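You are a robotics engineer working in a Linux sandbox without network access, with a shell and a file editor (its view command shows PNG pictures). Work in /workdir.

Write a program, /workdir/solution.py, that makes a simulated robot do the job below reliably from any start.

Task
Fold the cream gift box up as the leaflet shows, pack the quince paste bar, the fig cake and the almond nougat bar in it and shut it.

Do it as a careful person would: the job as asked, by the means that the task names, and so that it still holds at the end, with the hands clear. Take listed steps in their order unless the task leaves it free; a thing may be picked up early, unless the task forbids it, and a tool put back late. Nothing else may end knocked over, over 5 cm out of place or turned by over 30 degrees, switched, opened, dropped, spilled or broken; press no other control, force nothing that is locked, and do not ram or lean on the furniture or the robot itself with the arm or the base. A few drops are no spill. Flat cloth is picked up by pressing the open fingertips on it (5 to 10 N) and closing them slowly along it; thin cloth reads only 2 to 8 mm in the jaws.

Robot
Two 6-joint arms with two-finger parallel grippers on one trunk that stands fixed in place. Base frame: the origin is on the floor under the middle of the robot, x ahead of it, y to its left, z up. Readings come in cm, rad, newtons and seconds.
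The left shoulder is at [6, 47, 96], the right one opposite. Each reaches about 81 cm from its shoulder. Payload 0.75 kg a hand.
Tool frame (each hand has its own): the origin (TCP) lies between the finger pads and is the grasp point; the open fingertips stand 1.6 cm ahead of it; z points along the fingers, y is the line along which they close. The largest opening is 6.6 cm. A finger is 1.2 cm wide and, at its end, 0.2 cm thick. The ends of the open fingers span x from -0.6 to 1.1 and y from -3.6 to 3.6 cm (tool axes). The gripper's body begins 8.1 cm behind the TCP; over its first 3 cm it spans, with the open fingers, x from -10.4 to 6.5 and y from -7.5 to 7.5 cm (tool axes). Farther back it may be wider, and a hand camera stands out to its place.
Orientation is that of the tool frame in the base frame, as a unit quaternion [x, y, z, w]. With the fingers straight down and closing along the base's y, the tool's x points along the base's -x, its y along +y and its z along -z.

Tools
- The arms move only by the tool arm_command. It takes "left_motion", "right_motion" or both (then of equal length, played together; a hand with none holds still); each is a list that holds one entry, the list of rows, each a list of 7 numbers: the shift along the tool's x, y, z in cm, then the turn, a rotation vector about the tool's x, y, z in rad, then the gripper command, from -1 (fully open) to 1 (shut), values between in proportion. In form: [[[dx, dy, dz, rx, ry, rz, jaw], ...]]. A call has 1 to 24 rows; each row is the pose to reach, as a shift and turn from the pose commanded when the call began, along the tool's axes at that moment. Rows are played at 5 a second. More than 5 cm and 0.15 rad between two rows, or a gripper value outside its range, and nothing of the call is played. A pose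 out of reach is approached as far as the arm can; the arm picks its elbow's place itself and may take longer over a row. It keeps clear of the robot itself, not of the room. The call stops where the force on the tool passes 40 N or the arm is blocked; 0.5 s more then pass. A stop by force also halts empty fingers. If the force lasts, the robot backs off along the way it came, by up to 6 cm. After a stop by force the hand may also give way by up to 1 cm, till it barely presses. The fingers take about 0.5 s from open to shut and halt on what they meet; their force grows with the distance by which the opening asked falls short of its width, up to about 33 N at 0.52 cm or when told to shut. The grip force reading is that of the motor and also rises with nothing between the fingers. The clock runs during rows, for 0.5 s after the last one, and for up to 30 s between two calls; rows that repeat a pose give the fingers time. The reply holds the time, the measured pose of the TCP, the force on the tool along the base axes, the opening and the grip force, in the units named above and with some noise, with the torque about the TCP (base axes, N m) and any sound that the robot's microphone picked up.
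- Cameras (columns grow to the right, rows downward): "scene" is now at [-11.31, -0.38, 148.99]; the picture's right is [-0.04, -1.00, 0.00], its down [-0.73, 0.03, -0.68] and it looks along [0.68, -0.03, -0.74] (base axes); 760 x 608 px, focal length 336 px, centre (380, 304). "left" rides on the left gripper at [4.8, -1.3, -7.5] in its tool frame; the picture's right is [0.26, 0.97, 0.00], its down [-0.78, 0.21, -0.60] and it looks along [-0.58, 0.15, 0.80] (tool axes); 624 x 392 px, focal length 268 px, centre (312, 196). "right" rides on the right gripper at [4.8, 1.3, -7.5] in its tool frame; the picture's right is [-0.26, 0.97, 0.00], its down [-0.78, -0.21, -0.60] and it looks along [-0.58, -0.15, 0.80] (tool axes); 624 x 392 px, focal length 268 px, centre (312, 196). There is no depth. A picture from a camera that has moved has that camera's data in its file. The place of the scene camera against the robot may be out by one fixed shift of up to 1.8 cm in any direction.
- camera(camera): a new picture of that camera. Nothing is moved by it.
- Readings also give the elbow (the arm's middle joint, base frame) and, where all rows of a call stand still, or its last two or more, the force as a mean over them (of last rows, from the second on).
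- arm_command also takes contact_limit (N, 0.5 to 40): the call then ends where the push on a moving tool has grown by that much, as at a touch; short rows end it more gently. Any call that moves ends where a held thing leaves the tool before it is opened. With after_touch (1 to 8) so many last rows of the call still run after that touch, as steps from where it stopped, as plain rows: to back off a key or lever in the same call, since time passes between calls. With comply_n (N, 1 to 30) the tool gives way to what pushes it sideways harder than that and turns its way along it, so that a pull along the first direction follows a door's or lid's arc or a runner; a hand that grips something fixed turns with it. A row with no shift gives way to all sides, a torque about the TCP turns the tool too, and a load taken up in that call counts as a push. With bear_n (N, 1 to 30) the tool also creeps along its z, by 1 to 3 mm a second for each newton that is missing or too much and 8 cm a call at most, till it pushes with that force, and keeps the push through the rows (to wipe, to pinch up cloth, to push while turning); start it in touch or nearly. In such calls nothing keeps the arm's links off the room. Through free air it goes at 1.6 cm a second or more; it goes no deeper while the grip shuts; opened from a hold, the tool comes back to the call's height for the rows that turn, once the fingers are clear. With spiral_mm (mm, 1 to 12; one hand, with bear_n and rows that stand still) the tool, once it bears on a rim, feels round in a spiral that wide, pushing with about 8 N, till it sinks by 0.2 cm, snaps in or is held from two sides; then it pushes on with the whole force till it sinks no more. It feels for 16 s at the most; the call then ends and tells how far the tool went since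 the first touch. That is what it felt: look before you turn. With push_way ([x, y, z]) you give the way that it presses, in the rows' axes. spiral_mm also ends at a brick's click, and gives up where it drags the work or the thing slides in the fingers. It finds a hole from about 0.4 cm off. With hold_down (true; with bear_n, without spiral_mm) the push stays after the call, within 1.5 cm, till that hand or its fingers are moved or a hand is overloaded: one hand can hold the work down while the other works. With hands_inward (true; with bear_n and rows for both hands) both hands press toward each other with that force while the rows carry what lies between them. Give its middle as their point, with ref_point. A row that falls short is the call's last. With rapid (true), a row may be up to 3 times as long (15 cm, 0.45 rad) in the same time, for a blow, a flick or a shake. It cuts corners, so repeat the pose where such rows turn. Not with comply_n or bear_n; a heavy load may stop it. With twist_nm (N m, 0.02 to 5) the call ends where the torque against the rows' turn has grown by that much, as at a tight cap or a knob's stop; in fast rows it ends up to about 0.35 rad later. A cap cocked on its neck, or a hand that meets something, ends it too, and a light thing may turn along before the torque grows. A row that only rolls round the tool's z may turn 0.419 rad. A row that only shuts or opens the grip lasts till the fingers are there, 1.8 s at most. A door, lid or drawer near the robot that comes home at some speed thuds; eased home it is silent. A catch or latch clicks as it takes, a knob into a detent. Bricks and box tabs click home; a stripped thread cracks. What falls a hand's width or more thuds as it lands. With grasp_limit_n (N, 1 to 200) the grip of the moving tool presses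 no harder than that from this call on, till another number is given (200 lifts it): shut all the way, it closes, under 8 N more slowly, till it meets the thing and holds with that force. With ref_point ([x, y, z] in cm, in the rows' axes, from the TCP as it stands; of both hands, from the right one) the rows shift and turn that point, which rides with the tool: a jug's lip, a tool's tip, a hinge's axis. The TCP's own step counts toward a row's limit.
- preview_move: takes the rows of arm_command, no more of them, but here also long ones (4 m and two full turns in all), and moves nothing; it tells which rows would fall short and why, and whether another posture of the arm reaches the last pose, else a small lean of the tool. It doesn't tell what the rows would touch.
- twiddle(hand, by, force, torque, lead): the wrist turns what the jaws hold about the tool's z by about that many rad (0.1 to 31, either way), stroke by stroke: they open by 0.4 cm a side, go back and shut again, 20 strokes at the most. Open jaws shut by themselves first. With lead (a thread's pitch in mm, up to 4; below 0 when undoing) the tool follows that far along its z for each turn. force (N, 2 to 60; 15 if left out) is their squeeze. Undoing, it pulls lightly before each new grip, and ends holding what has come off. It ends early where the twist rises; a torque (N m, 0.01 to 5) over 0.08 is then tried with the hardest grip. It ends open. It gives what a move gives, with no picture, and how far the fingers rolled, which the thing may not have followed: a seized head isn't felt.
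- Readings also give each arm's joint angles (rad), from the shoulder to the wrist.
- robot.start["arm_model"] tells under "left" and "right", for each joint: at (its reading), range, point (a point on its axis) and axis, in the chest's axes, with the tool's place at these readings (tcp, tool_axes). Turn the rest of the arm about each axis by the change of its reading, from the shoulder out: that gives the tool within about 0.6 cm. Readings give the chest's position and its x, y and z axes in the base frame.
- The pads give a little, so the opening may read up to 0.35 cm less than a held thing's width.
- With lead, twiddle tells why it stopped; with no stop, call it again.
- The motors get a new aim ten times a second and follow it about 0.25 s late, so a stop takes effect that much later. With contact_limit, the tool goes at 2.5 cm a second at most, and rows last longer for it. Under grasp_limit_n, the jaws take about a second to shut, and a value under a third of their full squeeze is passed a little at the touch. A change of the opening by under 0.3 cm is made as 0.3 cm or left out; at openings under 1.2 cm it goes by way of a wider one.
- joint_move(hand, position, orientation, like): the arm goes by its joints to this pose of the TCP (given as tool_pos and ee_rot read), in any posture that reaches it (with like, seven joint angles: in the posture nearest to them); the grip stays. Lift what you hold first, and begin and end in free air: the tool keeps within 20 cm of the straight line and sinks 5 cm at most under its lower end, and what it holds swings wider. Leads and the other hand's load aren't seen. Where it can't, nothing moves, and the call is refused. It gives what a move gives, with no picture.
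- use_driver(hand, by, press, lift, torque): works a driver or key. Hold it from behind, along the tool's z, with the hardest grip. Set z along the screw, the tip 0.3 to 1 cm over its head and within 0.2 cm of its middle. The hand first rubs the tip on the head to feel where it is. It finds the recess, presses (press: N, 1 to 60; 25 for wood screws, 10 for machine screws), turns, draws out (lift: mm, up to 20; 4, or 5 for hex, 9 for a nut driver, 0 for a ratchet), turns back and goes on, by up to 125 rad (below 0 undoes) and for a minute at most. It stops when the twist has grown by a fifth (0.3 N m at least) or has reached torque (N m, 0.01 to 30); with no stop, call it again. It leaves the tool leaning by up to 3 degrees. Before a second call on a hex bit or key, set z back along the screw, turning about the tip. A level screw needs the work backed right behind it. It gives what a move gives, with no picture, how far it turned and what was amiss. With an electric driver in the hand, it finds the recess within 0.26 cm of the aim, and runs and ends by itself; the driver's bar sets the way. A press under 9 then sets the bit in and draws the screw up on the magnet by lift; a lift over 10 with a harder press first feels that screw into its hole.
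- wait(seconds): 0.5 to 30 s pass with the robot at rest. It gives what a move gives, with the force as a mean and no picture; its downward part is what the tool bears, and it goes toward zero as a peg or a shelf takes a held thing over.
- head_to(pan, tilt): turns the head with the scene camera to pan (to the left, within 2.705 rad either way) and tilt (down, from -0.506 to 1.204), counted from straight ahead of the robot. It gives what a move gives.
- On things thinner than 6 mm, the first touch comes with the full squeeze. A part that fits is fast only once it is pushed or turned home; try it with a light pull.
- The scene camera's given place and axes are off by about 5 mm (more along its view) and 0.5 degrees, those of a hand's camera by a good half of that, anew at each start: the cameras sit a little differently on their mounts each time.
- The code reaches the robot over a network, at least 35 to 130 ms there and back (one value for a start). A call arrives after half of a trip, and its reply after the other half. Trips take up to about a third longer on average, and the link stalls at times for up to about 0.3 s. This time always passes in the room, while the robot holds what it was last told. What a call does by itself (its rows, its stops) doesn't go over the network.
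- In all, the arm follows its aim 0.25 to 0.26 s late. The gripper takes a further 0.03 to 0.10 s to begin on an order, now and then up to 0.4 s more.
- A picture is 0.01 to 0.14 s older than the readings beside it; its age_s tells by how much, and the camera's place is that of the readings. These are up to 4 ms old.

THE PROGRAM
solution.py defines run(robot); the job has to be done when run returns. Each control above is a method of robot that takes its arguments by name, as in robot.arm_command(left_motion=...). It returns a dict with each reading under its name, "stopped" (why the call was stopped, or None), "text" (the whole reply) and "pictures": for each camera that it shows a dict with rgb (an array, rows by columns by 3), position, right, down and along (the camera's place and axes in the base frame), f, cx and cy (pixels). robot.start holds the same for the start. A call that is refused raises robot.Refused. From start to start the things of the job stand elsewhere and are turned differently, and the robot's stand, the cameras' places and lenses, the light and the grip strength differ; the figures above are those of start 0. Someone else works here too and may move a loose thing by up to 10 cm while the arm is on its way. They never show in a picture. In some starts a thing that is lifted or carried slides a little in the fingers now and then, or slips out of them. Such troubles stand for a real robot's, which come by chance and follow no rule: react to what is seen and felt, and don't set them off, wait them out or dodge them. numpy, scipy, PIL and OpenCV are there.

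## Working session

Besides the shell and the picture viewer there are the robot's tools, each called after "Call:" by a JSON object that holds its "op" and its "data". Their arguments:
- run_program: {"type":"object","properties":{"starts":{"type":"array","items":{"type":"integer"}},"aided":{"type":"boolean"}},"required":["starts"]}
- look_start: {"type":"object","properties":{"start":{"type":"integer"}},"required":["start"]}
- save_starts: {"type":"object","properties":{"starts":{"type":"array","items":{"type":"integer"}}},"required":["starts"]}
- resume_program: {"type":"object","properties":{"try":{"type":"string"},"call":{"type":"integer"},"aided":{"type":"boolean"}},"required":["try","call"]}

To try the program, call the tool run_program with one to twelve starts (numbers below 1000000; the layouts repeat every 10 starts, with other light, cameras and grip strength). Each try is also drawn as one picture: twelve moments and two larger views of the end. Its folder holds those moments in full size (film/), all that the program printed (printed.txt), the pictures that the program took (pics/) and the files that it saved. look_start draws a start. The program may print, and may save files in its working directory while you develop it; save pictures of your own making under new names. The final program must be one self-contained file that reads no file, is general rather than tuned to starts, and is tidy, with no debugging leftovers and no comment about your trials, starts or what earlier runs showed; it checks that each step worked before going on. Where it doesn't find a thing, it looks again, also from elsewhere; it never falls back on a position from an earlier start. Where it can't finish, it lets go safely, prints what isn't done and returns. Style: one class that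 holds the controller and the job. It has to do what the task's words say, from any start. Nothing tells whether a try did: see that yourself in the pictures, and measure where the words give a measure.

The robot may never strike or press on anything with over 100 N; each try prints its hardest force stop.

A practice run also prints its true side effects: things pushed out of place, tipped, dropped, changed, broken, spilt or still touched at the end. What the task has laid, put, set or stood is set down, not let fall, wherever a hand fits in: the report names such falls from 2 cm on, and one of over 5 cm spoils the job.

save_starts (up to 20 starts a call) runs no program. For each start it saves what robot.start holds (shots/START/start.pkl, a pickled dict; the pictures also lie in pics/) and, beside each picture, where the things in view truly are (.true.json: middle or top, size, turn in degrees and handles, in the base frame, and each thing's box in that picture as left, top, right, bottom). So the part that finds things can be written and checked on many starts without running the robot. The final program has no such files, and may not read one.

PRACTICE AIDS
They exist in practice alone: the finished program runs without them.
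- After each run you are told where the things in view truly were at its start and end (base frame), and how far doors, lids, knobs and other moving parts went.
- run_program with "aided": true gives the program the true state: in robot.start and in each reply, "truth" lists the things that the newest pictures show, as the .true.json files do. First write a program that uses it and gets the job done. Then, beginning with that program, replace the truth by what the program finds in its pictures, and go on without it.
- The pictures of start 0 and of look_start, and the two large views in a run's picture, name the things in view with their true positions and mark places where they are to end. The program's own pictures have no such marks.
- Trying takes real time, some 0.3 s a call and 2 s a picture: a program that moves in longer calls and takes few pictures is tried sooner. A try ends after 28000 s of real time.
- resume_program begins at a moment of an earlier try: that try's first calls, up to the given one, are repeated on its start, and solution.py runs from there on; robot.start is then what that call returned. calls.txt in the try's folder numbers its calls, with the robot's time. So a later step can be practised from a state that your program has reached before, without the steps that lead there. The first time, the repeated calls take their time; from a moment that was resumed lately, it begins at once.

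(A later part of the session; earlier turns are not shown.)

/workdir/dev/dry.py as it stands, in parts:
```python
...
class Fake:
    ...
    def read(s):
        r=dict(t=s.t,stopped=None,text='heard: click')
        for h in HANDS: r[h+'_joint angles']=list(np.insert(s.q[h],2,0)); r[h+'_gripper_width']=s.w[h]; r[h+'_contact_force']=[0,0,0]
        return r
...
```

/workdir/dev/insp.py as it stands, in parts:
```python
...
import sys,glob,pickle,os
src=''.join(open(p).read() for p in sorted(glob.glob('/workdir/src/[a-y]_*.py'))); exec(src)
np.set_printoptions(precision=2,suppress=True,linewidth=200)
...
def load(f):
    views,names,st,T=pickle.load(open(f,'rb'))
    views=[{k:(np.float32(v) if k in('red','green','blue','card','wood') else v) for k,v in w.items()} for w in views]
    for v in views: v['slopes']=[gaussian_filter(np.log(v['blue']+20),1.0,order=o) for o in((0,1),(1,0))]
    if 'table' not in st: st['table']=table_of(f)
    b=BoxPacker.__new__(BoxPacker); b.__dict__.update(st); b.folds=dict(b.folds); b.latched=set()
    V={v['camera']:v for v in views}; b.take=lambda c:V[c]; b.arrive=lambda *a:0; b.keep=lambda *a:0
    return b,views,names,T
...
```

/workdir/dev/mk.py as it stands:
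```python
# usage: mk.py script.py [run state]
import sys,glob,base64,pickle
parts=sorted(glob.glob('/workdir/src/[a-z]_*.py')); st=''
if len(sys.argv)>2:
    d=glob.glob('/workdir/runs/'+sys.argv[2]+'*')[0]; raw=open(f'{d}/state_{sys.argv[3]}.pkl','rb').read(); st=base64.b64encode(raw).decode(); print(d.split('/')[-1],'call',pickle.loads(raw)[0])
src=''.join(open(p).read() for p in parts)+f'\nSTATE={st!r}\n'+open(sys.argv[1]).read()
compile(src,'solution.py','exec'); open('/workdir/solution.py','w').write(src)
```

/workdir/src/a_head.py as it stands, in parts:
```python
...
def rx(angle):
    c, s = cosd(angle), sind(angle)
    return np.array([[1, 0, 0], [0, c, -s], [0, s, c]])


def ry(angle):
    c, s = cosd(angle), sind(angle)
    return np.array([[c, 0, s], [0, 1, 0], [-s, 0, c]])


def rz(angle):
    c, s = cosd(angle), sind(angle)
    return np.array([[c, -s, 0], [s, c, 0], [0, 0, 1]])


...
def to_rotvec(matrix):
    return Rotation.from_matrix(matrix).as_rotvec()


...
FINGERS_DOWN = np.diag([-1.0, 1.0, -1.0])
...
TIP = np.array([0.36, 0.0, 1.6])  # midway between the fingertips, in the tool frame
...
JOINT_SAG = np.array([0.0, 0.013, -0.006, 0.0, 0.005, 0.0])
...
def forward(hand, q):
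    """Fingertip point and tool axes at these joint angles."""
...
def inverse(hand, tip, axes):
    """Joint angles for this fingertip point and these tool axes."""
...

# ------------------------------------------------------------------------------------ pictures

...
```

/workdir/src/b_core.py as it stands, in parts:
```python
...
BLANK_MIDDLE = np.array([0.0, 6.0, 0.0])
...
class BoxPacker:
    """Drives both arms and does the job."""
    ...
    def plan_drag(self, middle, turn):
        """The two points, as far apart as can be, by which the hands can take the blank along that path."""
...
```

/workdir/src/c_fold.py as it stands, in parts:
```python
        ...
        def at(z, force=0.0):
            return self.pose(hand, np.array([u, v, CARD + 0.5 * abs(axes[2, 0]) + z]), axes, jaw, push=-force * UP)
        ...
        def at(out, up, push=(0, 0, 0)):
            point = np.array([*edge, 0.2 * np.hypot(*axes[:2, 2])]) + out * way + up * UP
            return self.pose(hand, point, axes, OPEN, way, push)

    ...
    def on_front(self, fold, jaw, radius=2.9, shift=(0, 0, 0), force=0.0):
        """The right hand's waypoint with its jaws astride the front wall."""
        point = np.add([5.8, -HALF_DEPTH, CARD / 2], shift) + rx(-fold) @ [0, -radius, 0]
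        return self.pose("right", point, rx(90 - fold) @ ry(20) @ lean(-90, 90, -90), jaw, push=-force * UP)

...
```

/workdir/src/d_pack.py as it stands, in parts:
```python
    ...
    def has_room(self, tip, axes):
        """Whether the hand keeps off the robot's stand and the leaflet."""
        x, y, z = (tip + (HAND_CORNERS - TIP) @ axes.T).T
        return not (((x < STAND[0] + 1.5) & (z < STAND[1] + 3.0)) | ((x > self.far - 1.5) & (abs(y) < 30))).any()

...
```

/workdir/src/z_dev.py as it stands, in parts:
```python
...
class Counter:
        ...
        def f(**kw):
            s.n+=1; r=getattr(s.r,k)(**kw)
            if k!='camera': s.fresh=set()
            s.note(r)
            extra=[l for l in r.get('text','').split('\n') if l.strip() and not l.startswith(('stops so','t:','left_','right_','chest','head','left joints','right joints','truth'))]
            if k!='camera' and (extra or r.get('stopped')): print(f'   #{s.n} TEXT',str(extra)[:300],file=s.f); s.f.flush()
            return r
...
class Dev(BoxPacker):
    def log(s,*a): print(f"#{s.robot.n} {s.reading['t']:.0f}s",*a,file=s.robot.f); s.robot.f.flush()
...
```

```bash
cd /workdir && cp -r src /tmp/src_068; grep -vE "see |MARK|TRUE cal" runs/068_start0/log.txt | cut -c1-170 | sed -n '1,200p' | grep -vE "  (under|60|prised) " | head -60
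```

```text
#14 16s CAL n {'left': 3, 'right': 3, 'scene': 1} chi 0.63 max 1.8 box [48.63 -2.13 74.02] 121.0 cpu 0.6
#21 27s pick qui True width 4.09 grip 12.1
#28 36s carry qui True [39.5 30.  84. ] -> [39. 46. 50.] true [39.3, 46.0, 75.0] 49.0 0
#35 48s pick fig True width 4.09 grip 5.9
#42 58s carry fig True [ 50.5  41.4 142.5] -> [50. 46. 50.] true [50.2, 46.3, 75.0] 50.0 0
#49 72s pick alm True width 4.51 grip 3.6
   #50 TEXT ['stopped in row 4 (right hand): the held thing left the tool; the commanded pose is now the measured one']
#54 78s carry alm False [ 67.4 -40.  100.5] -> [ 56. -46. -50.] true [66.7, -39.6, 75.0] 101.0 0
#61 93s pick alm True width 4.28 grip 5.3
#68 103s carry alm True [ 67.2 -39.9 102. ] -> [ 56. -46. -50.] true [55.3, -45.8, 75.0] 129.0 0
#71 106s DRAG from [48.63 -2.13] 121 turn 60 to [43.  0.] {'left': [12.7, -8.3], 'right': [-6.0, 24.5]} far 73.5
#79 126s DRAG from [47.17  7.01] 170 turn 60 to [43.  0.] {'left': [-12.7, -8.3], 'right': [6.0, 24.5]} far 73.5
#87 144s DRAG from [45.53  8.34] -150 turn 60 to [44.  0.] {'left': [-12.7, -8.3], 'right': [11.3, 18.0]} far 73.5
#95 163s DRAG from [43.31  6.36] -112 turn 22 to [44.  0.] {'left': [-19.0, 0.0], 'right': [19.0, 0.0]} far 73.5
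#117 196s CAL n {'left': 7, 'right': 7, 'scene': 2} chi 1.01 max 2.5 box [38.91  1.36 74.02] -92.5 cpu 0.7
#143 239s    pushed front:80 Rfe:21 box [39.0, 1.6, 74.1] -92.0 F [-2  5 18] [  5 -11  -8]
#152 254s    INSPECT at [39.2  1.7] err [0.16 0.1 ] 0.9 front:42/40 Rfe:12/20
#157 260s    pinched 0.28 front:73 box [38.7, 1.5, 74.1] -93.0 F [-2 -3 -1] [-7  4 -1]
#164 266s    INSPECT at [38.7  0.5] err [0.18 0.08] 0.3 front:42/40 Rfe:12/19
#169 272s    pinched 0.25 front:73 box [38.3, 0.4, 74.1] -89.0 F [ 3  4 -1] [-4  5 -1]
#172 276s    turned front:137 box [37.6, 0.2, 74.1] -90.0 F [ 2  4 -1] [ 4 -4 12]
#176 283s    rest front:71 box [37.7, 0.2, 74.2] -91.0 F [2 3 0] [-5  2 -4]
#180 285s    INSPECT at [37.9  0.3] err [0.19 0.11] 0.9 front:64/71
#185 291s    pinched 0.17 front:76 box [37.1, 0.2, 74.8] -91.0 tilt 2 F [3 5 0] [-7  4 -5]
#195 307s    pinched 0.25 front:80 back:3 Lwing:36 box [36.9, -0.1, 74.8] -90.0 tilt 1 F [ 4 10 -1] [ 5 -3  2]
#203 318s    pushed back:82 lid:8 Lwing:26 box [37.1, 0.1, 74.1] -90.0 F [ 4  9 -7] [ 3 -4 21]
#214 339s    pushed back:~143 lid:17 Lwing:17 front:69 box [37.0, 0.2, 74.1] -89.0 F [-3  0 19] [ 5 -9 26]
#218 342s    back done back:~78 lid:? Lwing:16 front:~68 box [37.0, 0.2, 74.2] -89.0 F [ 2  5 -6] [ 6 -4 26]
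#225 350s    INSPECT at [37.2  0.4] err [0.2  0.09] 0.5 front:59/? back:79/?
#237 372s    pushed back:71 Lbe:151 box [37.1, 0.3, 74.1] -89.0 F [-4 -3  3] [ 4 -4 23]
#242 382s    pushed front:65 Lfe:156 box [37.1, 0.3, 74.1] -89.0 F [-3  0  3] [ 3 -3 23]
#250 391s    INSPECT at [37.3  0.5] err [0.15 0.14] 0.5 front:58/? back:74/? Lbe:78/76 Lfe:2/79
#262 414s    pushed back:70 Lbe:152 box [37.2, 0.4, 74.1] -89.0 F [-4 -4  3] [ 2 -2 21]
#267 424s    pushed front:65 Lfe:158 box [37.2, 0.4, 74.1] -89.0 F [-1 -1  4] [ 3 -2 22]
#275 433s    INSPECT at [37.4  0.5] err [0.15 0.14] 0.6 front:59/? back:73/? Lbe:81/80 Lfe:1/84
#287 456s    pushed back:70 Lbe:154 box [37.2, 0.5, 74.1] -89.0 F [-3 -4  3] [ 4 -6 24]
#292 466s    pushed front:65 Lfe:160 box [37.2, 0.5, 74.1] -89.0 F [-3 -2  3] [ 5 -5 24]
#300 475s    INSPECT at [37.4  0.6] err [0.12 0.12] 0.4 front:59/? back:73/? Lbe:84/84 Lfe:-0/87
#312 497s    pushed back:70 Lbe:152 box [37.3, 0.6, 74.1] -89.0 F [-3 -5  4] [ 4 -5 24]
#317 508s    pushed front:65 Lfe:158 box [37.3, 0.6, 74.1] -89.0 F [-2 -2  4] [ 4 -4 23]
#325 517s    INSPECT at [37.6  0.7] err [0.15 0.13] 0.4 front:62/? back:73/? Lbe:85/85 Lfe:1/89
#325 517s FAILED lambda: self.fold_ears(hand),
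    ~~~~~~~~~~~^^^^^^^^^^^^^^^^^^^^^^^^^^^^^^^^^^^^^^^^^^^^^^^^^^^^^^^^^^
                lambda: self.inspect(f"{hand} front ear", f"{hand} back ear") > 45)
                ^^^^^^^^^^^^^^^^^^^^^^^^^^^^^^^^^^^^^^^^^^^^^^^^^^^^^^^^^^^^^^^^^^^
  File "solution.py", line 1446, in on_box
    self.achieve(goal, lambda: self.recentre() or step(), check)
    ~~~~~~~~~~~~^^^^^^^^^^^^^^^^^^^^^^^^^^^^^^^^^^^^^^^^^^^^^^^^
  File "solution.py", line 1540, in achieve
    super().achieve(goal,step,chk)
    ~~~~~~~~~~~~~~~^^^^^^^^^^^^^^^
  File "solution.py", line 1443, in achieve
    raise Failure(f"{goal} did not work")
<run_path>.Failure: folding the left ears did not work
```

```bash
cd /workdir && for k in 1 5 6; do echo == $k; grep -E "DRAG|CAL|INSPECT|prised" runs/068_start$k/log.txt | cut -c1-170 | head -9; done; echo; sed -n 1,22p runs/068_start2/log.txt | cut -c1-170
```

```text
== 1
#14 16s CAL n {'left': 3, 'right': 3, 'scene': 1} chi 0.75 max 2.0 box [47.62 -7.65 73.69] 72.5 cpu 0.4
#59 86s DRAG from [47.62 -7.65] 72 turn -60 to [41.  0.] {'left': [11.3, 18.0], 'right': [-12.7, -8.3]} far 67.5
#67 105s DRAG from [44.72 -6.92] 20 turn -12 to [41.  0.] {'left': [6.0, 24.5], 'right': [-7.0, 13.0]} far 67.5
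#74 120s DRAG from [43.13 -6.01] 11 turn -24 to [41.  0.] {'left': [6.0, 24.5], 'right': [-12.7, 8.3]} far 67.5
#81 135s DRAG from [40.81 -5.92] -10 turn -60 to [41.  0.] {'left': [-6.0, 24.5], 'right': [12.7, -8.3]} far 67.5
#110 173s CAL n {'left': 6, 'right': 6, 'scene': 2} chi 0.88 max 3.6 box [41.88 -8.42 73.91] -48.7 cpu 0.4
#139 196s CAL n {'left': 9, 'right': 9, 'scene': 3} chi 0.84 max 4.1 box [41.89 -8.5  73.96] -48.7 cpu 0.5
#168 219s CAL n {'left': 12, 'right': 12, 'scene': 4} chi 0.82 max 4.2 box [41.89 -8.53 73.99] -48.6 cpu 0.6
== 5
#14 17s CAL n {'left': 3, 'right': 3, 'scene': 1} chi 0.73 max 2.8 box [48.75  6.28 73.95] 57.0 cpu 0.5
#59 94s DRAG from [48.75  6.28] 57 turn -12 to [39.5  0. ] {'left': [-12.7, 8.3], 'right': [-12.7, -8.3]} far 66.0
#66 112s DRAG from [45.06 -3.55] 46 turn -60 to [39.5  0. ] {'left': [6.0, 24.5], 'right': [-7.0, -8.4]} far 66.0
#73 129s DRAG from [41.72 -7.89] -3 turn -60 to [39.5  0. ] {'left': [-6.0, 24.5], 'right': [12.7, -8.3]} far 66.0
#104 169s CAL n {'left': 6, 'right': 6, 'scene': 2} chi 1.11 max 4.1 box [42.14 -9.88 73.94] -38.9 cpu 0.4
#133 193s CAL n {'left': 9, 'right': 9, 'scene': 3} chi 1.07 max 3.8 box [ 42.09 -10.06  73.91] -38.9 cpu 0.6
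#162 218s CAL n {'left': 12, 'right': 12, 'scene': 4} chi 1.04 max 4.1 box [ 42.07 -10.14  73.91] -39.0 cpu 0.8
== 6
#14 16s CAL n {'left': 3, 'right': 3, 'scene': 1} chi 0.55 max 1.4 box [31.68 10.03 73.97] -86.7 cpu 0.6
#59 83s DRAG from [31.68 10.03] -87 turn -3 to [41.  0.] {'left': [-19.0, 0.0], 'right': [19.0, 0.0]} far 63.5
#81 116s CAL n {'left': 7, 'right': 7, 'scene': 2} chi 1.05 max 3.7 box [35.54  0.65 74.27] -89.4 cpu 0.5
#98 145s    prised Rfe:10 box [35.3, 0.8, 74.1] -90.0 F [-3 -4 20] [-6  4 -4]
#110 166s    INSPECT at [35.1  2.2] err [ 0.15 -0.04] 0.1 front:3/1
#130 183s    INSPECT at [35.1  2.1] err [ 0.16 -0.07] 0.1 front:3/1
#150 202s    INSPECT at [35.1  2.1] err [ 0.16 -0.06] 0.1 front:3/?
#170 220s    INSPECT at [35.1  2.1] err [ 0.16 -0.07] 0.1 front:3/1

#14 16s CAL n {'left': 3, 'right': 3, 'scene': 1} chi 0.67 max 2.4 box [36.79 -8.63 73.95] -44.1 cpu 0.6
#14 16s TRUE cal [36.6, -7.9, 74.1] -44.0 0 {}
#15 16s MARK surveyed
#19 23s    see qui left err [ 0.2 -0.3] 0.5
#21 27s pick qui True width 4.32 grip 3.9
   #22 TEXT ['stopped in row 4 (left hand): the held thing left the tool; the commanded pose is now the measured one']
#26 33s carry qui False [27.1 30.5 73.5] -> [34. 46. 50.] true [27.0, 31.4, 75.0] 73.0 0
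#31 43s    see qui left err [ 0.1 -0.3] 0.5
#33 47s pick qui True width 4.32 grip 4.2
   #34 TEXT ['stopped in row 3 (left hand): the held thing left the tool; the commanded pose is now the measured one']
#38 53s carry qui False [26.9 30.6 73.5] -> [34. 46. 50.] true [27.0, 31.5, 75.0] 74.0 0
#43 62s    see qui left err [ 0.  -0.4] 1.0
#45 66s pick qui True width 4.32 grip 4.2
   #46 TEXT ['stopped in row 4 (left hand): the held thing left the tool; the commanded pose is now the measured one']
#50 72s carry qui False [26.9 30.7 75. ] -> [34. 46. 50.] true [26.9, 31.7, 75.0] 75.0 0
#55 82s    see qui left err [ 0.1 -0.3] 0.0
#57 87s pick qui True width 4.44 grip 4.0
   #58 TEXT ['stopped in row 3 (left hand): the held thing left the tool; the commanded pose is now the measured one']
#62 92s carry qui False [26.8 30.9 75. ] -> [34. 46. 50.] true [26.7, 31.8, 75.0] 75.0 0
#67 102s    see qui left err [ 0.1 -0.4] 1.5
#69 106s pick qui True width 4.47 grip 3.7
   #70 TEXT ['stopped in row 4 (left hand): the held thing left the tool; the commanded pose is now the measured one']
```

```bash
cd /workdir && python3 - <<'E'
import cv2,glob,numpy as np,pickle
ims=[]
for k in (1,5,6,0):
    fs=sorted(glob.glob(f'runs/068_start{k}/pics/*scene*.png'),key=lambda f:int(f.split('/')[-1].split('_')[0]))
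    im=cv2.imread(fs[-1]); ims.append(im[60:400,110:650])
cv2.imwrite('v/b.png',np.vstack([np.hstack(ims[:2]),np.hstack(ims[2:])]))
S=pickle.load(open('shots/0/start.pkl','rb'))
print([ (j['range']) for j in S['arm_model']['right']['joints']] if 'joints' in S['arm_model']['right'] else S['arm_model']['right'])
for k in range(10):
    st=pickle.load(open(f'runs/068_start{k}/state_surveyed.pkl','rb'))[1]; print(k,st['far'],end='; ')
E
```

```text
{'at': [1.07128, 0.37612, 0.0, 1.10148, 0.00087, 1.68145, 1.06535], 'range': [[-3.05433, 3.05433], [-1.81514, 1.22173], [0.0, 0.0], [0.03491, 3.10669], [-3.05433, 3.05433], [-1.8326, 2.19911], [-3.05433, 3.05433]], 'point': [[6.0, -47.0, -4.8], [6.0, -47.0, 0.0], [6.0, -47.0, 0.0], [13.93, -32.46, 25.72], [23.47, -14.98, 27.57], [28.24, -6.24, 28.5], [28.14, -6.4, 18.03]], 'axis': [[0.0, 0.0, 1.0], [-0.8778, 0.479, 0.0], [0.0, 0.0, 0.0], [-0.8778, 0.479, 0.0], [0.4769, 0.874, 0.093], [-0.8779, 0.4789, 0.0009], [-0.0092, -0.015, -0.9998]], 'slides': [False, False, False, False, False, False, False], 'tcp': [28.06, -6.54, 8.53], 'tool_axes': [[-1.0, -0.0052, 0.0085], [-0.0053, 0.9999, -0.015], [-0.0084, -0.015, -0.9999]]}
0 73.5; 1 67.5; 2 62.5; 3 65.5; 4 65.5; 5 66.0; 6 63.5; 7 67.5; 8 68.5; 9 64.5; 
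```

View /workdir/v/b.png

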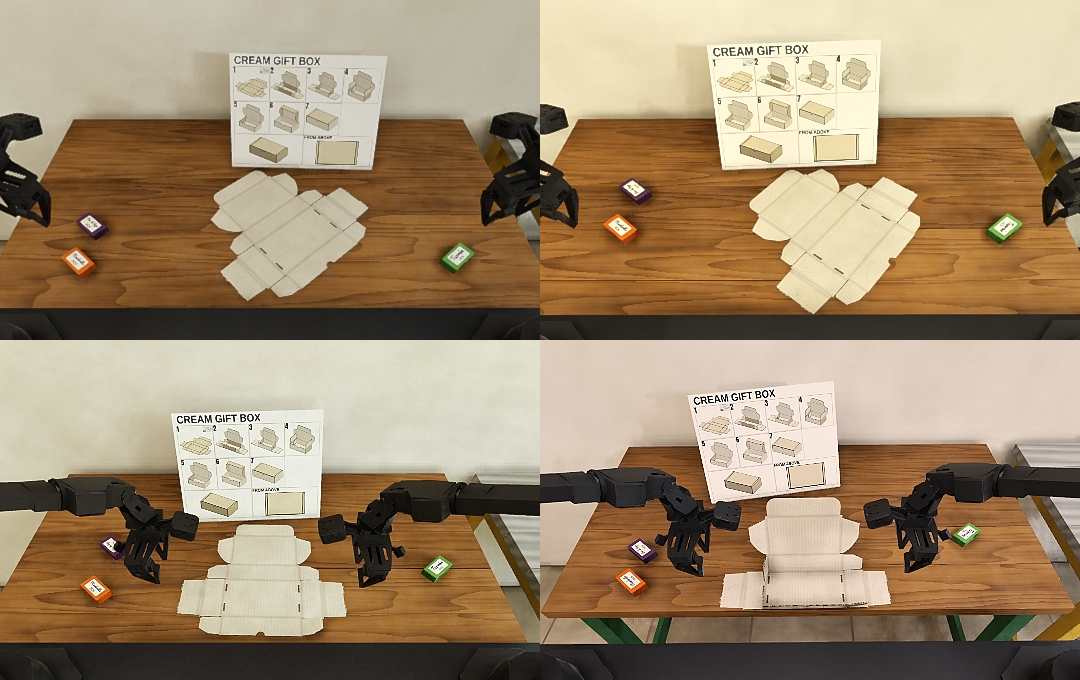

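```bash
cd /workdir && python3 dev/insp.py runs/068_start0/insp_250.pkl runs/068_start3/insp_499.pkl; for k in 3 4 7 8 9; do echo == $k; grep -E "prised|  under front|  top |slid|click|  up |  level" runs/068_start$k/log.txt | cut -c1-130; done
```

```text
068_start0/insp_250.pkl left front ear:2/79.3 left back ear:78/76.3 (array([0.15, 0.14]), np.float64(0.5)) 2.0s
068_start3/insp_499.pkl right outer:-1/0.0 (array([0.67, 0.04]), np.float64(-0.4)) 1.6s
== 3
#97 146s    prised Rfe:10 box [36.7, -0.1, 74.1] -93.0 F [ 0  2 24] [-6  4 -3]
#124 191s    prised Rfe:22 box [36.7, -0.2, 74.1] -93.0 F [-1 -2 20] [-6  5 -4]
#131 204s    under front:19 Rfe:32 box [36.9, 0.0, 74.1] -93.0 F [-6  0 21] [ 15  -5 -19]
#182 266s    under front:62 back:0 Lwing:1 box [36.6, 0.0, 81.6] -90.0 tilt 16 F [ -6 -12   6] [-1  2 -4]
#281 427s    prised Louter:1 Ltop:-1 Linner:15 box [38.1, -0.1, 74.1] -92.0 F [ 5  7 -4] [-1  1 20]
#288 440s    up Louter:82 Ltop:7 Linner:26 Lfe:86 Lbe:86 front:66 back:71 box [38.1, -0.1, 74.1] -92.0 F [-5 -5  3] [ 2  0 19]
#314 478s    level [-10.16  -1.6    4.24] Louter:87 Ltop:54 Linner:37 front:91 back:~68 box [37.0, -0.1, 74.1] -89.0 F [ 0 -2  8] 
#327 496s    top [-9.52 -1.59  2.76] Louter:88 Ltop:98 Linner:40 front:~83 back:~85 box [36.9, -0.2, 74.1] -90.0 F [ 2  0 22] [ 2 
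#340 514s    slid 2.06 [-9.9  -0.56  2.81] Louter:89 Ltop:97 Linner:63 front:~86 back:~86 box [37.6, 0.2, 74.1] -92.0 F [ 5  5 14]
#346 523s    slid 1.99 [-9.98 -0.72  2.8 ] Louter:89 Ltop:96 Linner:64 front:~87 back:~88 box [37.5, 0.3, 74.1] -92.0 F [-2  0 24]
#352 532s    slid 1.99 [-10.05  -0.69   2.76] Louter:89 Ltop:95 Linner:66 front:~87 back:~87 box [37.5, 0.4, 74.1] -92.0 F [-4  0 
#358 541s    slid 2.03 [-10.07  -0.62   2.71] Louter:89 Ltop:94 Linner:68 front:~86 back:~87 box [37.6, 0.5, 74.1] -92.0 F [ 1  3 
#383 575s    level [-9.88 -1.16  4.32] Louter:77 Ltop:55 Linner:48 front:91 back:72 box [36.5, 0.1, 74.1] -89.0 F [-3 -3  7] [-1  
#396 592s    top [-9.45 -1.3   3.4 ] Louter:83 Ltop:28 Linner:89 front:~72 back:~85 box [36.4, 0.0, 74.1] -89.0 F [ 0  0 26] [ 6 -
   #408 TEXT ['heard: click, click']
#409 609s    slid 1.29 [-9.97 -0.55  2.6 ] Louter:90 Ltop:80 Linner:100 front:~87 back:~86 box [37.1, -0.2, 74.1] -91.0 F [ 4  4 1
#435 655s    prised Router:0 Rtop:0 Rinner:0 box [39.5, -0.1, 74.1] -101.0 F [0 0 2] [-5  6 -4]
#444 668s    up Router:? Rtop:? Rinner:? Rfe:68 Rbe:76 front:89 back:88 box [40.0, 2.3, 74.1] -100.0 F [-1 -1  0] [ 3 -4  3]
== 4
#126 208s    prised Rfe:10 box [36.6, -1.5, 74.1] -86.0 F [-5 -2 22] [-6  5 -3]
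#133 221s    under front:31 Rfe:22 box [36.6, -1.5, 74.1] -86.0 F [-9  0 22] [ 14  -5 -17]
#186 287s    under front:60 back:1 Lwing:1 box [36.6, 0.3, 82.5] -90.0 tilt 19 F [ -5 -10   3] [-1  1 -4]
#285 450s    prised Louter:0 Ltop:-1 Linner:14 box [36.8, 0.3, 74.1] -88.0 F [ 6  7 -4] [ 0  0 17]
#292 464s    up Louter:84 Ltop:7 Linner:24 Lfe:86 Lbe:87 front:66 back:69 box [36.8, 0.3, 74.1] -88.0 F [-6 -4  3] [ 2 -1 19]
#318 502s    level [-10.41  -1.76   4.2 ] Louter:90 Ltop:52 Linner:28 front:90 back:~67 box [36.8, -0.1, 74.1] -89.0 F [-1 -4 11] 
#331 521s    top [-9.78 -1.74  2.84] Louter:89 Ltop:99 Linner:31 front:~86 back:~86 box [36.7, -0.2, 74.1] -89.0 F [-1 -2 27] [ 5 
   #343 TEXT ['heard: click, click']
#344 539s    slid 0.92 [-10.47  -1.73   1.53] Louter:90 Ltop:80 Linner:100 front:91 back:~87 box [37.2, 0.3, 74.1] -90.0 F [2 2 9]
#370 584s    prised Router:0 Rtop:2 Rinner:16 box [37.4, -0.2, 74.1] -91.0 F [-2 -1 25] [-5  5 -4]
#379 597s    up Router:0 Rtop:? Rinner:? Rfe:63 Rbe:74 front:87 back:89 box [37.4, -0.2, 74.1] -91.0 F [ 0 -1 24] [ 4 -4  2]
#405 647s    prised Router:1 Rtop:13 Rinner:17 box [37.4, -0.5, 74.1] -91.0 F [ 0 -1 20] [-5  5 -3]
#414 660s    up Router:0 Rtop:? Rinner:? Rfe:70 Rbe:74 front:87 back:89 box [37.4, -0.5, 74.1] -91.0 F [-1  0 20] [ 5 -4  2]
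#440 709s    prised Router:2 Rtop:14 Rinner:18 box [37.4, -0.5, 74.1] -91.0 F [ 0  0 20] [-4  6 -3]
#449 722s    up Router:0 Rtop:? Rinner:? Rfe:72 Rbe:74 front:88 back:88 box [37.4, -0.6, 74.1] -91.0 F [-1 -1 17] [ 2 -4  3]
#475 772s    prised Router:3 Rtop:15 Rinner:18 box [37.3, -0.7, 74.1] -92.0 F [ 1  0 17] [-5  6 -3]
#484 785s    up Router:1 Rtop:? Rinner:? Rfe:72 Rbe:75 front:88 back:88 box [37.3, -0.7, 74.1] -92.0 F [ 0  0 14] [ 4 -4  3]
== 7
#103 159s    prised Rfe:9 box [38.8, 0.5, 74.1] -89.0 F [-2 -1 20] [-6  5 -5]
#110 172s    under front:30 Rfe:20 box [38.8, 0.5, 74.1] -89.0 F [-7  0 21] [ 13  -5 -17]
#151 227s    under front:60 back:1 Lwing:1 box [37.4, 0.5, 82.3] -90.0 tilt 18 F [-4 -9  3] [-1  1 -4]
#250 392s    prised Louter:1 Ltop:-1 Linner:13 box [37.3, 0.8, 74.1] -87.0 F [ 5  5 -4] [ 3 -1 17]
#279 449s    prised Louter:0 Ltop:0 Linner:14 box [37.0, 0.7, 74.1] -87.0 F [ 5  6 -4] [ 1  0 16]
#308 505s    prised Louter:1 Ltop:0 Linner:15 box [36.7, 0.8, 74.1] -88.0 F [ 4  6 -3] [ 0  0 15]
#315 518s    up Louter:85 Ltop:6 Linner:23 Lfe:87 Lbe:87 front:66 back:68 box [36.7, 0.8, 74.1] -88.0 F [-4 -4  2] [ 1  0 16]
#341 558s    level [-10.32  -1.69   4.15] Louter:90 Ltop:52 Linner:29 front:92 back:~65 box [37.2, 0.0, 74.1] -89.0 F [ 0 -4 12] [
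#354 575s    top [-9.74 -1.6   2.84] Louter:88 Ltop:99 Linner:30 front:~86 back:~85 box [37.2, -0.1, 74.1] -89.0 F [-2 -2 25] [ 5 
   #366 TEXT ['heard: click, click']
#367 593s    slid 0.92 [-10.47  -1.63   1.51] Louter:90 Ltop:80 Linner:100 front:~88 back:~87 box [37.3, 0.6, 74.1] -87.0 F [ 3  2
#393 639s    prised Router:0 Rtop:13 Rinner:0 box [37.5, 0.7, 74.1] -87.0 F [-2  0 23] [-5  6 -4]
#422 694s    prised Router:0 Rtop:15 Rinner:0 box [37.2, 0.5, 74.1] -87.0 F [-4 -1 22] [-5  7 -3]
#431 708s    up Router:0 Rtop:? Rinner:? Rfe:63 Rbe:67 front:87 back:88 box [37.2, 0.5, 74.1] -87.0 F [-6 -3 20] [ 3 -4  3]
#457 757s    prised Router:0 Rtop:26 Rinner:1 box [37.1, 0.2, 74.1] -87.0 F [ 0  1 16] [-5  7 -3]
#466 770s    up Router:0 Rtop:? Rinner:? Rfe:70 Rbe:68 front:88 back:88 box [37.1, 0.2, 74.1] -87.0 F [ 0  0 14] [ 4 -4  3]
#492 819s    prised Router:0 Rtop:28 Rinner:1 box [37.1, 0.1, 74.1] -88.0 F [ 0  0 18] [-5  7 -3]
#501 833s    up Router:0 Rtop:? Rinner:? Rfe:74 Rbe:68 front:88 back:88 box [37.1, 0.1, 74.1] -88.0 F [-1  0 19] [ 4 -4  3]
== 8
#99 155s    prised Rfe:7 box [38.2, -0.2, 74.1] -93.0 F [ 3  3 20] [-6  5 -3]
#106 168s    under front:40 Rfe:19 box [38.2, -0.2, 74.1] -93.0 F [-6 -1 20] [  8  -3 -14]
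#147 224s    under front:60 back:1 Lwing:1 box [36.9, -0.5, 82.1] -91.0 tilt 18 F [ -5 -11   5] [-1  1 -4]
#246 392s    prised Louter:0 Ltop:2 Linner:10 box [36.1, -0.2, 74.1] -85.0 F [ 7  6 -3] [ 0  0 17]
#275 449s    prised Louter:2 Ltop:3 Linner:11 box [35.8, -0.1, 74.1] -85.0 F [ 6  5 -4] [ 0  0 18]
#282 463s    up Louter:86 Ltop:10 Linner:19 Lfe:88 Lbe:88 front:66 back:68 box [35.8, -0.1, 74.1] -85.0 F [-6 -4  2] [ 2 -1 16]
#308 502s    level [-10.08  -1.61   4.46] Louter:89 Ltop:53 Linner:25 front:92 back:67 box [36.7, -0.5, 74.1] -90.0 F [ 0 -3 10] [
#321 521s    top [-9.56 -1.74  2.84] Louter:88 Ltop:99 Linner:30 front:~83 back:~86 box [36.7, -0.6, 74.1] -90.0 F [ 0 -2 23] [ 4 
   #333 TEXT ['heard: click, click']
#334 539s    slid 0.92 [-10.23  -1.42   1.87] Louter:90 Ltop:80 Linner:100 front:~87 back:~87 box [37.0, -0.1, 74.1] -90.0 F [5 4 
#381 625s    prised Router:0 Rtop:5 Rinner:9 box [36.8, 0.1, 74.1] -89.0 F [-2  0 22] [-4  7 -4]
#390 638s    up Router:0 Rtop:? Rinner:? Rfe:63 Rbe:77 front:87 back:89 box [36.9, 0.1, 74.1] -89.0 F [-4 -2 20] [ 4 -5  3]
#416 688s    prised Router:1 Rtop:16 Rinner:10 box [36.8, -0.1, 74.1] -89.0 F [-1 -1 18] [-4  7 -3]
#425 702s    up Router:0 Rtop:21 Rinner:? Rfe:70 Rbe:77 front:87 back:89 box [36.8, -0.1, 74.1] -89.0 F [-4 -1 20] [ 3 -3  2]
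#451 752s    prised Router:2 Rtop:22 Rinner:10 box [37.0, -0.5, 74.1] -89.0 F [ 0 -1 22] [-5  7 -4]
#460 765s    up Router:5 Rtop:22 Rinner:? Rfe:78 Rbe:78 front:88 back:88 box [37.0, -0.5, 74.1] -89.0 F [-7 -5 25] [ 4 -3  3]
== 9
#106 160s    prised Rfe:2 box [35.7, 0.0, 74.1] -93.0 F [-2 -4 20] [-7  3 -4]
#145 228s    prised Rfe:21 box [36.2, 1.0, 74.1] -91.0 F [-1  0 23] [-7  6 -4]
#152 240s    under front:30 Rfe:30 box [36.2, 1.0, 74.1] -91.0 F [-6  3 22] [ 14  -5 -16]
#193 295s    under front:60 back:0 Lwing:1 box [37.3, -0.4, 82.3] -91.0 tilt 18 F [-5 -9  3] [-1  1 -4]
#292 458s    prised Louter:0 Ltop:-1 Linner:12 box [36.8, 0.1, 74.1] -85.0 F [ 5  5 -4] [ 0  1 17]
#299 471s    up Louter:82 Ltop:8 Linner:24 Lfe:86 Lbe:86 front:66 back:67 box [36.8, 0.1, 74.1] -85.0 F [-5 -4  2] [ 2  0 18]
#325 509s    level [-10.15  -1.29   4.39] Louter:90 Ltop:50 Linner:30 front:91 back:~64 box [37.6, -0.4, 74.1] -90.0 F [0 0 9] [ 2
#338 527s    top [-9.76 -1.38  2.7 ] Louter:88 Ltop:99 Linner:33 front:~83 back:~85 box [37.6, -0.4, 74.1] -90.0 F [ 1  0 22] [ 5 
   #350 TEXT ['heard: click, click']
#351 545s    slid 0.92 [-10.23  -1.58   1.63] Louter:90 Ltop:80 Linner:100 front:~87 back:~87 box [37.7, -0.1, 74.1] -89.0 F [ 3  
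#377 589s    prised Router:0 Rtop:0 Rinner:14 box [38.0, -0.3, 74.1] -89.0 F [-5 -3 22] [-5  8 -2]
#386 603s    up Router:0 Rtop:? Rinner:? Rfe:62 Rbe:77 front:87 back:89 box [38.0, -0.3, 74.1] -89.0 F [-6 -2 24] [ 3 -6  2]
#412 651s    prised Router:1 Rtop:13 Rinner:16 box [37.9, -0.5, 74.1] -89.0 F [-1 -1 20] [-4  7 -3]
#421 664s    up Router:1 Rtop:? Rinner:? Rfe:72 Rbe:77 front:87 back:89 box [37.9, -0.5, 74.1] -89.0 F [-1  0 20] [ 3 -6  2]
#447 712s    prised Router:3 Rtop:15 Rinner:17 box [38.0, -0.6, 74.1] -89.0 F [ 1  1 19] [-5  8 -4]
#456 726s    up Router:5 Rtop:? Rinner:? Rfe:75 Rbe:78 front:87 back:88 box [38.0, -0.6, 74.1] -89.0 F [-4 -1 18] [ 5 -5  4]
#482 774s    prised Router:8 Rtop:16 Rinner:17 box [38.0, -0.8, 74.1] -90.0 F [ 1  0 17] [-5  8 -3]
#489 787s    up Router:63 Rtop:36 Rinner:34 Rfe:86 Rbe:86 front:87 back:87 box [38.0, -0.8, 74.1] -90.0 F [-2 -1 18] [ 5 -5  3]
#514 830s    level [10.54 -1.84  3.64] Router:80 Rtop:73 Rinner:36 front:87 back:~84 box [38.1, -0.8, 74.1] -90.0 F [-6 -3 21] [ 0
#516 832s    top [ 9.83 -1.92  2.16] Router:88 Rtop:98 Rinner:36 front:88 back:~84 box [38.1, -0.8, 74.1] -90.0 F [-6 -3 20] [ 0 -
   #527 TEXT ['heard: click, click']
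#528 846s    slid 0.94 [10.34 -1.33  1.77] Router:90 Rtop:81 Rinner:99 front:89 back:~85 box [38.2, -0.8, 74.1] -89.0 F [-6 -4 21]
```

View /workdir/v/b.png

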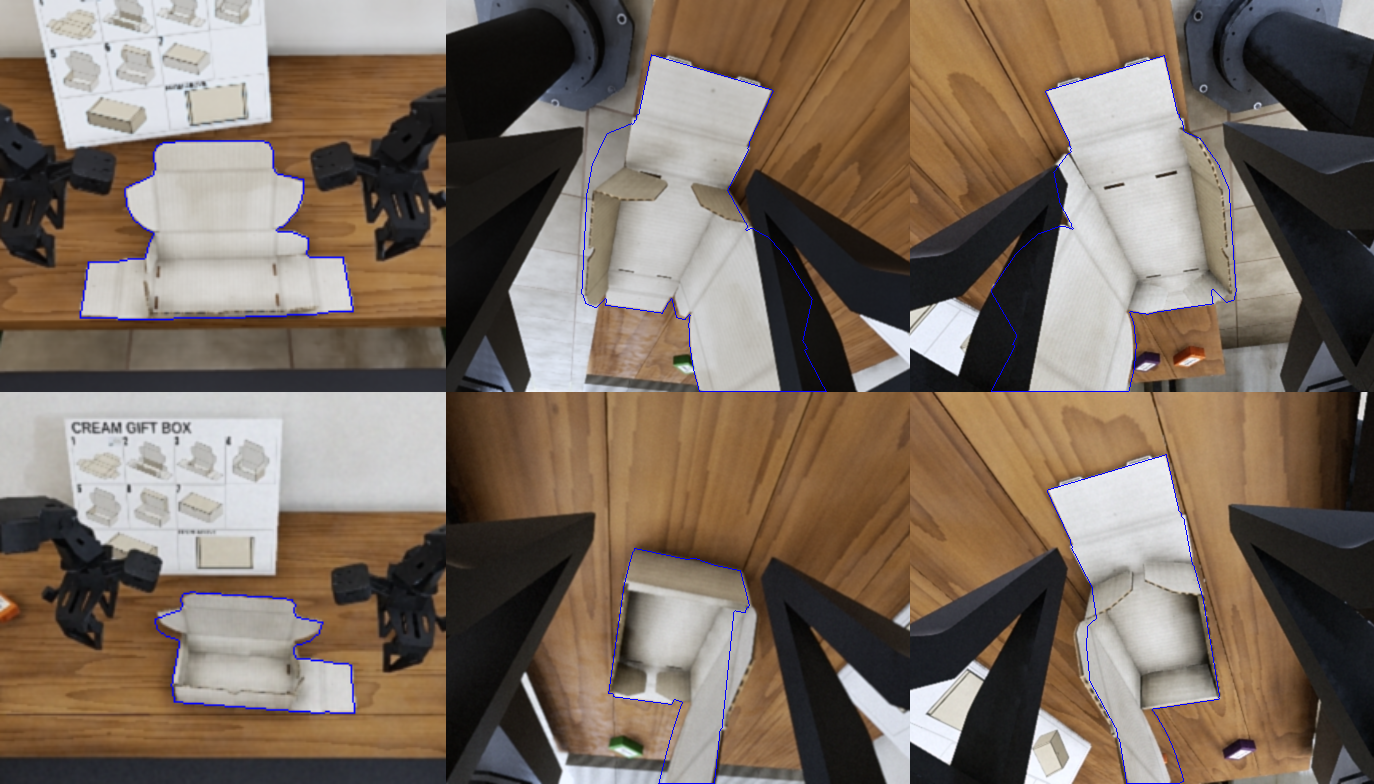

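```bash
cd /workdir && sed -n '/MARK packing/,$p' runs/068_start9/log.txt | cut -c1-150 | head -26; grep -n -A8 "def fold_tuck" /tmp/src_067/e_shut.py | head -3; grep -E "held|  30|  75|  120|  rest|flat" runs/05[4-6]_start7/log.txt | cut -c1-150; ls runs/068_start9/pics | grep -E "^6[0-4]" | grep png | tr '\n' ' '; cat dev/mont.py | head -20
```

```text
#599 969s MARK packing
#605 976s    INSPECT at [37.7 -0.4] err [-0.1   0.18] 0.4 front:88/89 back:88/? lid:5/2
#614 991s    held 0.19 lid:1 Lwing:9 box [37.9, -0.6, 74.1] -90.0 F [-1  0 14] [-1  2 -2]
#617 997s    30 lid:6 tuck:38 box [38.0, -0.6, 74.4] -90.0 tilt 3 F [-2 -8 14] [-11  17   1]
#619 999s    75 lid:1 tuck:18 box [38.1, -0.7, 74.1] -90.0 F [ 0 -2 14] [0 0 1]
#621 1002s    120 lid:1 tuck:13 box [38.1, -0.7, 74.1] -90.0 F [ 1  1 14] [-1  0  6]
#623 1005s    rest lid:1 tuck:13 box [38.1, -0.7, 74.1] -90.0 F [ 0  1 14] [-4  5 -2]
#631 1025s    flat 0.70 lid:0 Rwing:172 tuck:18 box [38.3, -0.8, 74.1] -88.0 F [ 1  2 13] [ 0 -5  4]
#638 1039s    flat 0.66 lid:1 Lwing:172 tuck:18 box [38.6, -0.6, 74.1] -91.0 F [ 0 -3  3] [ 0 -3 15]
#643 1043s    half lid:46 tuck:? box [38.0, -0.6, 74.1] -90.0 F [2 3 9] [-1  2  9]
#645 1046s    right out lid:46 Rwing:103 box [38.0, -0.6, 74.1] -90.0 F [2 1 9] [-2  5 -8]
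#645 1046s MARK half
#650 1057s    touch lid:49 tuck:24 box [38.0, -0.6, 74.1] -90.0 F [1 0 7] [ 7 -1  4]
#652 1060s    bent lid:57 tuck:18 box [38.6, 0.2, 74.1] -90.0 F [-2  3  0] [ 13 -12  14]
#654 1062s    61 lid:69 tuck:18 box [38.6, 0.2, 74.1] -89.0 F [0 6 0] [ 0 -6 14]
#656 1065s    70 lid:69 tuck:18 box [38.6, 0.2, 74.2] -90.0 F [-9 -1 20] [ 4 -9 22]
#658 1069s    on top lid:69 tuck:18 box [38.6, 0.0, 74.1] -90.0 F [-6 -3 14] [-2  0  2]
#660 1072s    left out lid:67 tuck:18 Lwing:103 box [38.1, 0.1, 74.1] -89.0 F [ 1  1 -7] [-1  0  3]
#662 1075s    90 lid:87 tuck:16 box [38.1, 0.1, 74.1] -89.0 F [ 2  1 -7] [ 2 -1  8]
#664 1076s    home lid:88 tuck:8 box [38.1, 0.1, 74.1] -89.0 F [ 1  1 -7] [ 3  0 21]
#666 1079s    free lid:51 tuck:13 Lwing:103 Rwing:103 box [38.1, 0.2, 74.1] -89.0 F [ 1  1 -6] [ 0  1 -5]
#673 1089s    INSPECT at [37.6  0.4] err [-0.48  0.19] -0.3 front:88/90 back:88/? Lwing:90/103 lid:55/51 tuck:8/13 Rwing:88/103
#673 1089s MARK shutting_failed
#680 1104s PRINT shutting: the left hand has missed the card
#688 1118s    INSPECT at [37.6  0.4] err [-0.51  0.17] -0.2 front:88/90 back:88/? Lwing:90/103 lid:55/51 tuck:8/13 Rwing:88/103
#688 1118s MARK shutting_failed+
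27:    def fold_tuck(self, hand):
28-        """Creases the tuck flap by pushing it forward from behind."""
29-        def at(fold, radius, force=0.0):
runs/054_start7/log.txt:#409 687s    held 0.18 lid:1 Lwing:0 box [38.4, 0.3, 74.1] -91.0 F [-1 -4 11] [0 2 0]
runs/054_start7/log.txt:#418 704s    flat 0.00 lid:2 tuck:1 box [36.3, 1.9, 74.2] -105.0 F [ 0 -2 11] [-5  6 -4]
runs/054_start7/log.txt:#420 707s    rest lid:2 tuck:1 box [35.7, 2.6, 74.2] -110.0 F [-1  0 10] [-1  1 -3]
runs/054_start7/log.txt:#429 722s    flat 0.00 lid:1 Rwing:-1 box [35.8, 2.5, 74.2] -109.0 F [-1 -2 11] [-5  6 -6]
runs/054_start7/log.txt:#438 736s    flat 0.00 lid:5 Lwing:11 box [33.0, -0.1, 74.1] -102.0 F [ 3  6 -6] [ 1 -2  3]
runs/055_start7/log.txt:#409 688s    held 0.18 lid:0 Lwing:9 box [38.4, 0.3, 74.1] -91.0 F [-2 -4 15] [0 2 0]
runs/055_start7/log.txt:#414 701s    30 lid:5 tuck:23 box [38.5, 0.3, 74.2] -92.0 F [-4 -6 14] [-11  14   3]
runs/055_start7/log.txt:#416 703s    75 lid:9 tuck:24 box [38.5, 0.4, 74.2] -93.0 F [-2 -4 16] [-7 10 10]
runs/055_start7/log.txt:#418 705s    120 lid:12 tuck:23 box [38.6, 0.4, 74.2] -93.0 F [-3 -7 15] [ 1  1 19]
runs/055_start7/log.txt:#422 709s    flat 0.00 lid:2 tuck:38 box [39.0, 0.9, 74.3] -91.0 tilt 1 F [-1  5 11] [ 4  0 12]
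runs/055_start7/log.txt:#424 712s    rest lid:2 tuck:17 box [38.5, 0.5, 74.1] -93.0 F [ 2  0 13] [-1  1 -5]
runs/055_start7/log.txt:#429 721s    30 lid:1 Rwing:21 box [38.5, 0.5, 74.1] -93.0 F [ 0  1 12] [-1 10 -6]
runs/055_start7/log.txt:#431 723s    75 lid:1 Rwing:70 box [38.4, 0.5, 74.1] -94.0 F [ 0  2 11] [ 5 -3  2]
runs/055_start7/log.txt:#433 725s    120 lid:1 Rwing:127 box [38.5, 0.5, 74.1] -94.0 F [ 1  5 11] [ 5 -6  3]
runs/055_start7/log.txt:#437 728s    flat 0.59 lid:0 Rwing:172 box [38.7, 0.4, 74.1] -91.0 F [ 0  2 13] [-8  9  0]
runs/056_start7/log.txt:#409 688s    held 0.18 lid:1 Lwing:8 box [38.4, 0.3, 74.1] -91.0 F [-2 -2 15] [0 2 0]
runs/056_start7/log.txt:#414 701s    30 lid:6 tuck:29 box [38.7, 0.4, 74.2] -93.0 F [ -3 -13  16] [-13  18   1]
runs/056_start7/log.txt:#416 704s    75 lid:6 tuck:77 box [38.7, 0.4, 74.1] -93.0 F [-2 -4 14] [-10  12   4]
runs/056_start7/log.txt:#418 707s    120 lid:5 tuck:129 box [38.7, 0.4, 74.1] -93.0 F [ 0  0 14] [-2  1  6]
runs/056_start7/log.txt:#422 710s    flat 2.38 lid:2 tuck:145 box [39.7, 0.4, 74.2] -88.0 F [ 0  2 12] [ 15 -11   4]
runs/056_start7/log.txt:#424 713s    rest lid:0 tuck:64 box [39.0, 0.4, 74.1] -90.0 F [ 0  0 15] [-2  1 -4]
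runs/056_start7/log.txt:#431 728s    flat 0.59 lid:0 Rwing:172 tuck:64 box [38.8, 0.4, 74.1] -91.0 F [-1  0 15] [ 0 -3  2]
runs/056_start7/log.txt:#438 741s    flat 0.67 lid:1 Lwing:172 tuck:64 box [39.1, 0.6, 74.1] -93.0 F [-2 -5  3] [-1  4 13]
603_scene.png 604_scene.png 607_right.png 617_scene.png 621_scene.png 622_scene.png 624_scene.png 625_scene.png 629_scene.png 630_left.png 631_right.png 636_scene.png 640_scene.png 643_scene.png 645_scene.png 647_scene.png 649_scene.png import sys,glob
from PIL import Image, ImageDraw
# usage: mont.py out cols scale files...
def mont(out,files,cols=2,scale=1.0,rot=True,crop=None):
    ims=[]
    for f in files:
        im=Image.open(f).convert('RGB')
        if rot and ('left' in f or 'right' in f): im=im.rotate(180)
        if crop and ('scene' in f or 'film' in f): im=im.crop(crop)
        ims.append((f,im))
    W=int(624*scale); H=int(392*scale)
    M=Image.new('RGB',(W*cols,H*((len(ims)+cols-1)//cols)))
    for i,(f,im) in enumerate(ims):
        k=min(W/im.width,H/im.height); im=im.resize((int(im.width*k),int(im.height*k)),Image.LANCZOS)
        ImageDraw.Draw(im).text((3,3),f.split('/')[-1],fill=(255,0,0))
        M.paste(im,((i%cols)*W,(i//cols)*H))
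    M.save(out)
if __name__=='__main__':
    mont(sys.argv[1],sys.argv[4:],int(sys.argv[2]),float(sys.argv[3]))
```

```bash
cd /workdir && cat > dev/off.py <<'E'
# offline helper: a BoxPacker with a saved state, fed with saved pictures
import sys,glob,pickle,os,json
src=''.join(open(p).read() for p in sorted(glob.glob('/workdir/src/[a-y]_*.py'))); exec(src)
np.set_printoptions(precision=2,suppress=True,linewidth=200)
class Pic:
    def __init__(s,f): s.f=f
    def camera(s,camera):
        j=json.load(open(s.f.replace('.png','.json'))); j['rgb']=cv2.imread(s.f)[...,::-1]; return {'pictures':{camera:j}}
def boot(run,state):
    b=BoxPacker.__new__(BoxPacker); b.__dict__.update(pickle.load(open(f'/workdir/runs/{run}/state_{state}.pkl','rb'))[1]); return b
def scenes(run): return sorted(glob.glob(f'/workdir/runs/{run}/pics/*scene.png'),key=lambda f:int(f.split('/')[-1].split('_')[0]))
E
cat > /tmp/t.py <<'E'
exec(open('/workdir/dev/off.py').read())
for run,st in (('068_start1','laying_out_work_failed'),('068_start5','laying_out_work_failed'),('068_start6','raising_front_wall_failed+')):
    b=boot(run,st); print(run,b.origin,b.yaw,b.far,b.table[:,0].tolist())
    goal=np.array([min(b.far-22.5,44),0,b.origin[2]]); print(b.at(BLANK_MIDDLE),goal,[b.plan_drag(goal,t) for t in (0,-12,-40)])
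E
python3 /tmp/t.py; cat runs/068_start1/pics/$(ls runs/068_start1/pics | grep scene.json | head -1) | head -c 400
```

```text
068_start1 [41.75 -8.13 73.69] -48.82702797089232 67.5 [[92.0, 66.0], [82.0, 67.0], [22.0, 67.0], [22.0, 6.0], [24.0, 6.0], [68.0, 7.0], [92.0, 14.0]]
[46.27 -4.18 73.69] [44.    0.   73.69] [None, None, None]
068_start5 [42.14 -9.56 73.95] -38.932384146747076 66.0 [[88.0, 69.0], [22.0, 69.0], [22.0, 3.0], [24.0, 3.0], [65.0, 9.0], [88.0, 32.0]]
[45.91 -4.89 73.95] [43.5   0.   73.95] [None, None, None]
068_start6 [35.06  2.13 74.27] -90.91507149762282 64.0 [[88.0, -19.0], [65.0, -6.0], [63.0, -6.0], [22.0, -9.0], [22.0, -16.0], [23.0, -62.0], [67.0, -70.0], [78.0, -70.0], [88.0, -61.0]]
[41.05  2.04 74.27] [41.5   0.   74.27] [None, None, None]
{"position": [-13.18, -1.48, 147.02], "right": [-0.1936, -0.9811, 0.0], "down": [-0.8542, 0.1686, -0.4918], "along": [0.4825, -0.0952, -0.8707], "f": 350.9, "cx": 380.0, "cy": 304.0, "age_s": 0.049}
```

```bash
cd /workdir && cat > dev/p3.py <<'E'
def script(b):
    def rows(hand,qs):
        tip0,axes0=forward(hand,b.aim[hand]); out=[]
        for q in qs:
            tip,axes=forward(hand,q-b.offset[hand]-JOINT_SAG)
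            out.append(np.r_[axes0.T@(tip-axes@TIP-tip0)+TIP,to_rotvec(axes0.T@axes),-1].tolist())
        return [out]
    shown=0
    for hand,place in (('left',(27.1,31.3,73)),('right',(23.1,-28.1,67)),('right',(26.2,-26.9,-43)),('left',(21.4,25.1,85)),('right',(22,-40,90)),('right',(22,-15,90))):
        line=''
        for tilt in (0,15,-15):
          for slant in (0,25,-25):
            for flip in (0,180):
                axes=rz(place[2])@rz(flip)@rx(tilt)@ry(slant)@FINGERS_DOWN
                try: qs=[inverse(hand,np.array([*place[:2],74+z]),axes) for z in (12,5,0.8)]
                except OutOfReach: line+=f' {tilt}/{slant}/{flip}:ik'; continue
                qs=list(np.linspace(b.goal[hand],qs[0],6)[1:-1])+qs
                t=time.time(); r=b.robot.r.preview_move(**{hand+'_motion':rows(hand,qs)})
                if shown<2 and ('short' in r['text'] or shown==0): b.log(list(r),r['text'][:700],time.time()-t); shown+=1
                import re; m=re.findall(r'short by ([\d.]+)',r['text'])
                line+=f" {tilt}/{slant}/{flip}:{max(m) if m else 'ok'}{'' if b.has_room(np.array([*place[:2],74.8]),axes) else '!'}"
        b.log(hand,place,line)
    for x in (33,34,35,36,37.5):
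        b.origin=np.array([x,0,74.]); b.yaw=-90; line=''
        for fold in (60,74,90):
            qs=[inverse('right',*b.on_front(fold,5.6,r)[:2]) for r in (9,5,2)]; qs=list(np.linspace(b.goal['right'],qs[0],6)[1:-1])+qs
            r=b.robot.r.preview_move(right_motion=rows('right',qs)); m=re.findall(r'short by ([\d.]+)',r['text']); line+=f" {fold}:{max(m) if m else 'ok'}"
        b.log('pinch at',x,line)
E
python3 dev/mk.py dev/p3.py 068_start2 surveyed
```

```text
068_start2 call 15
```

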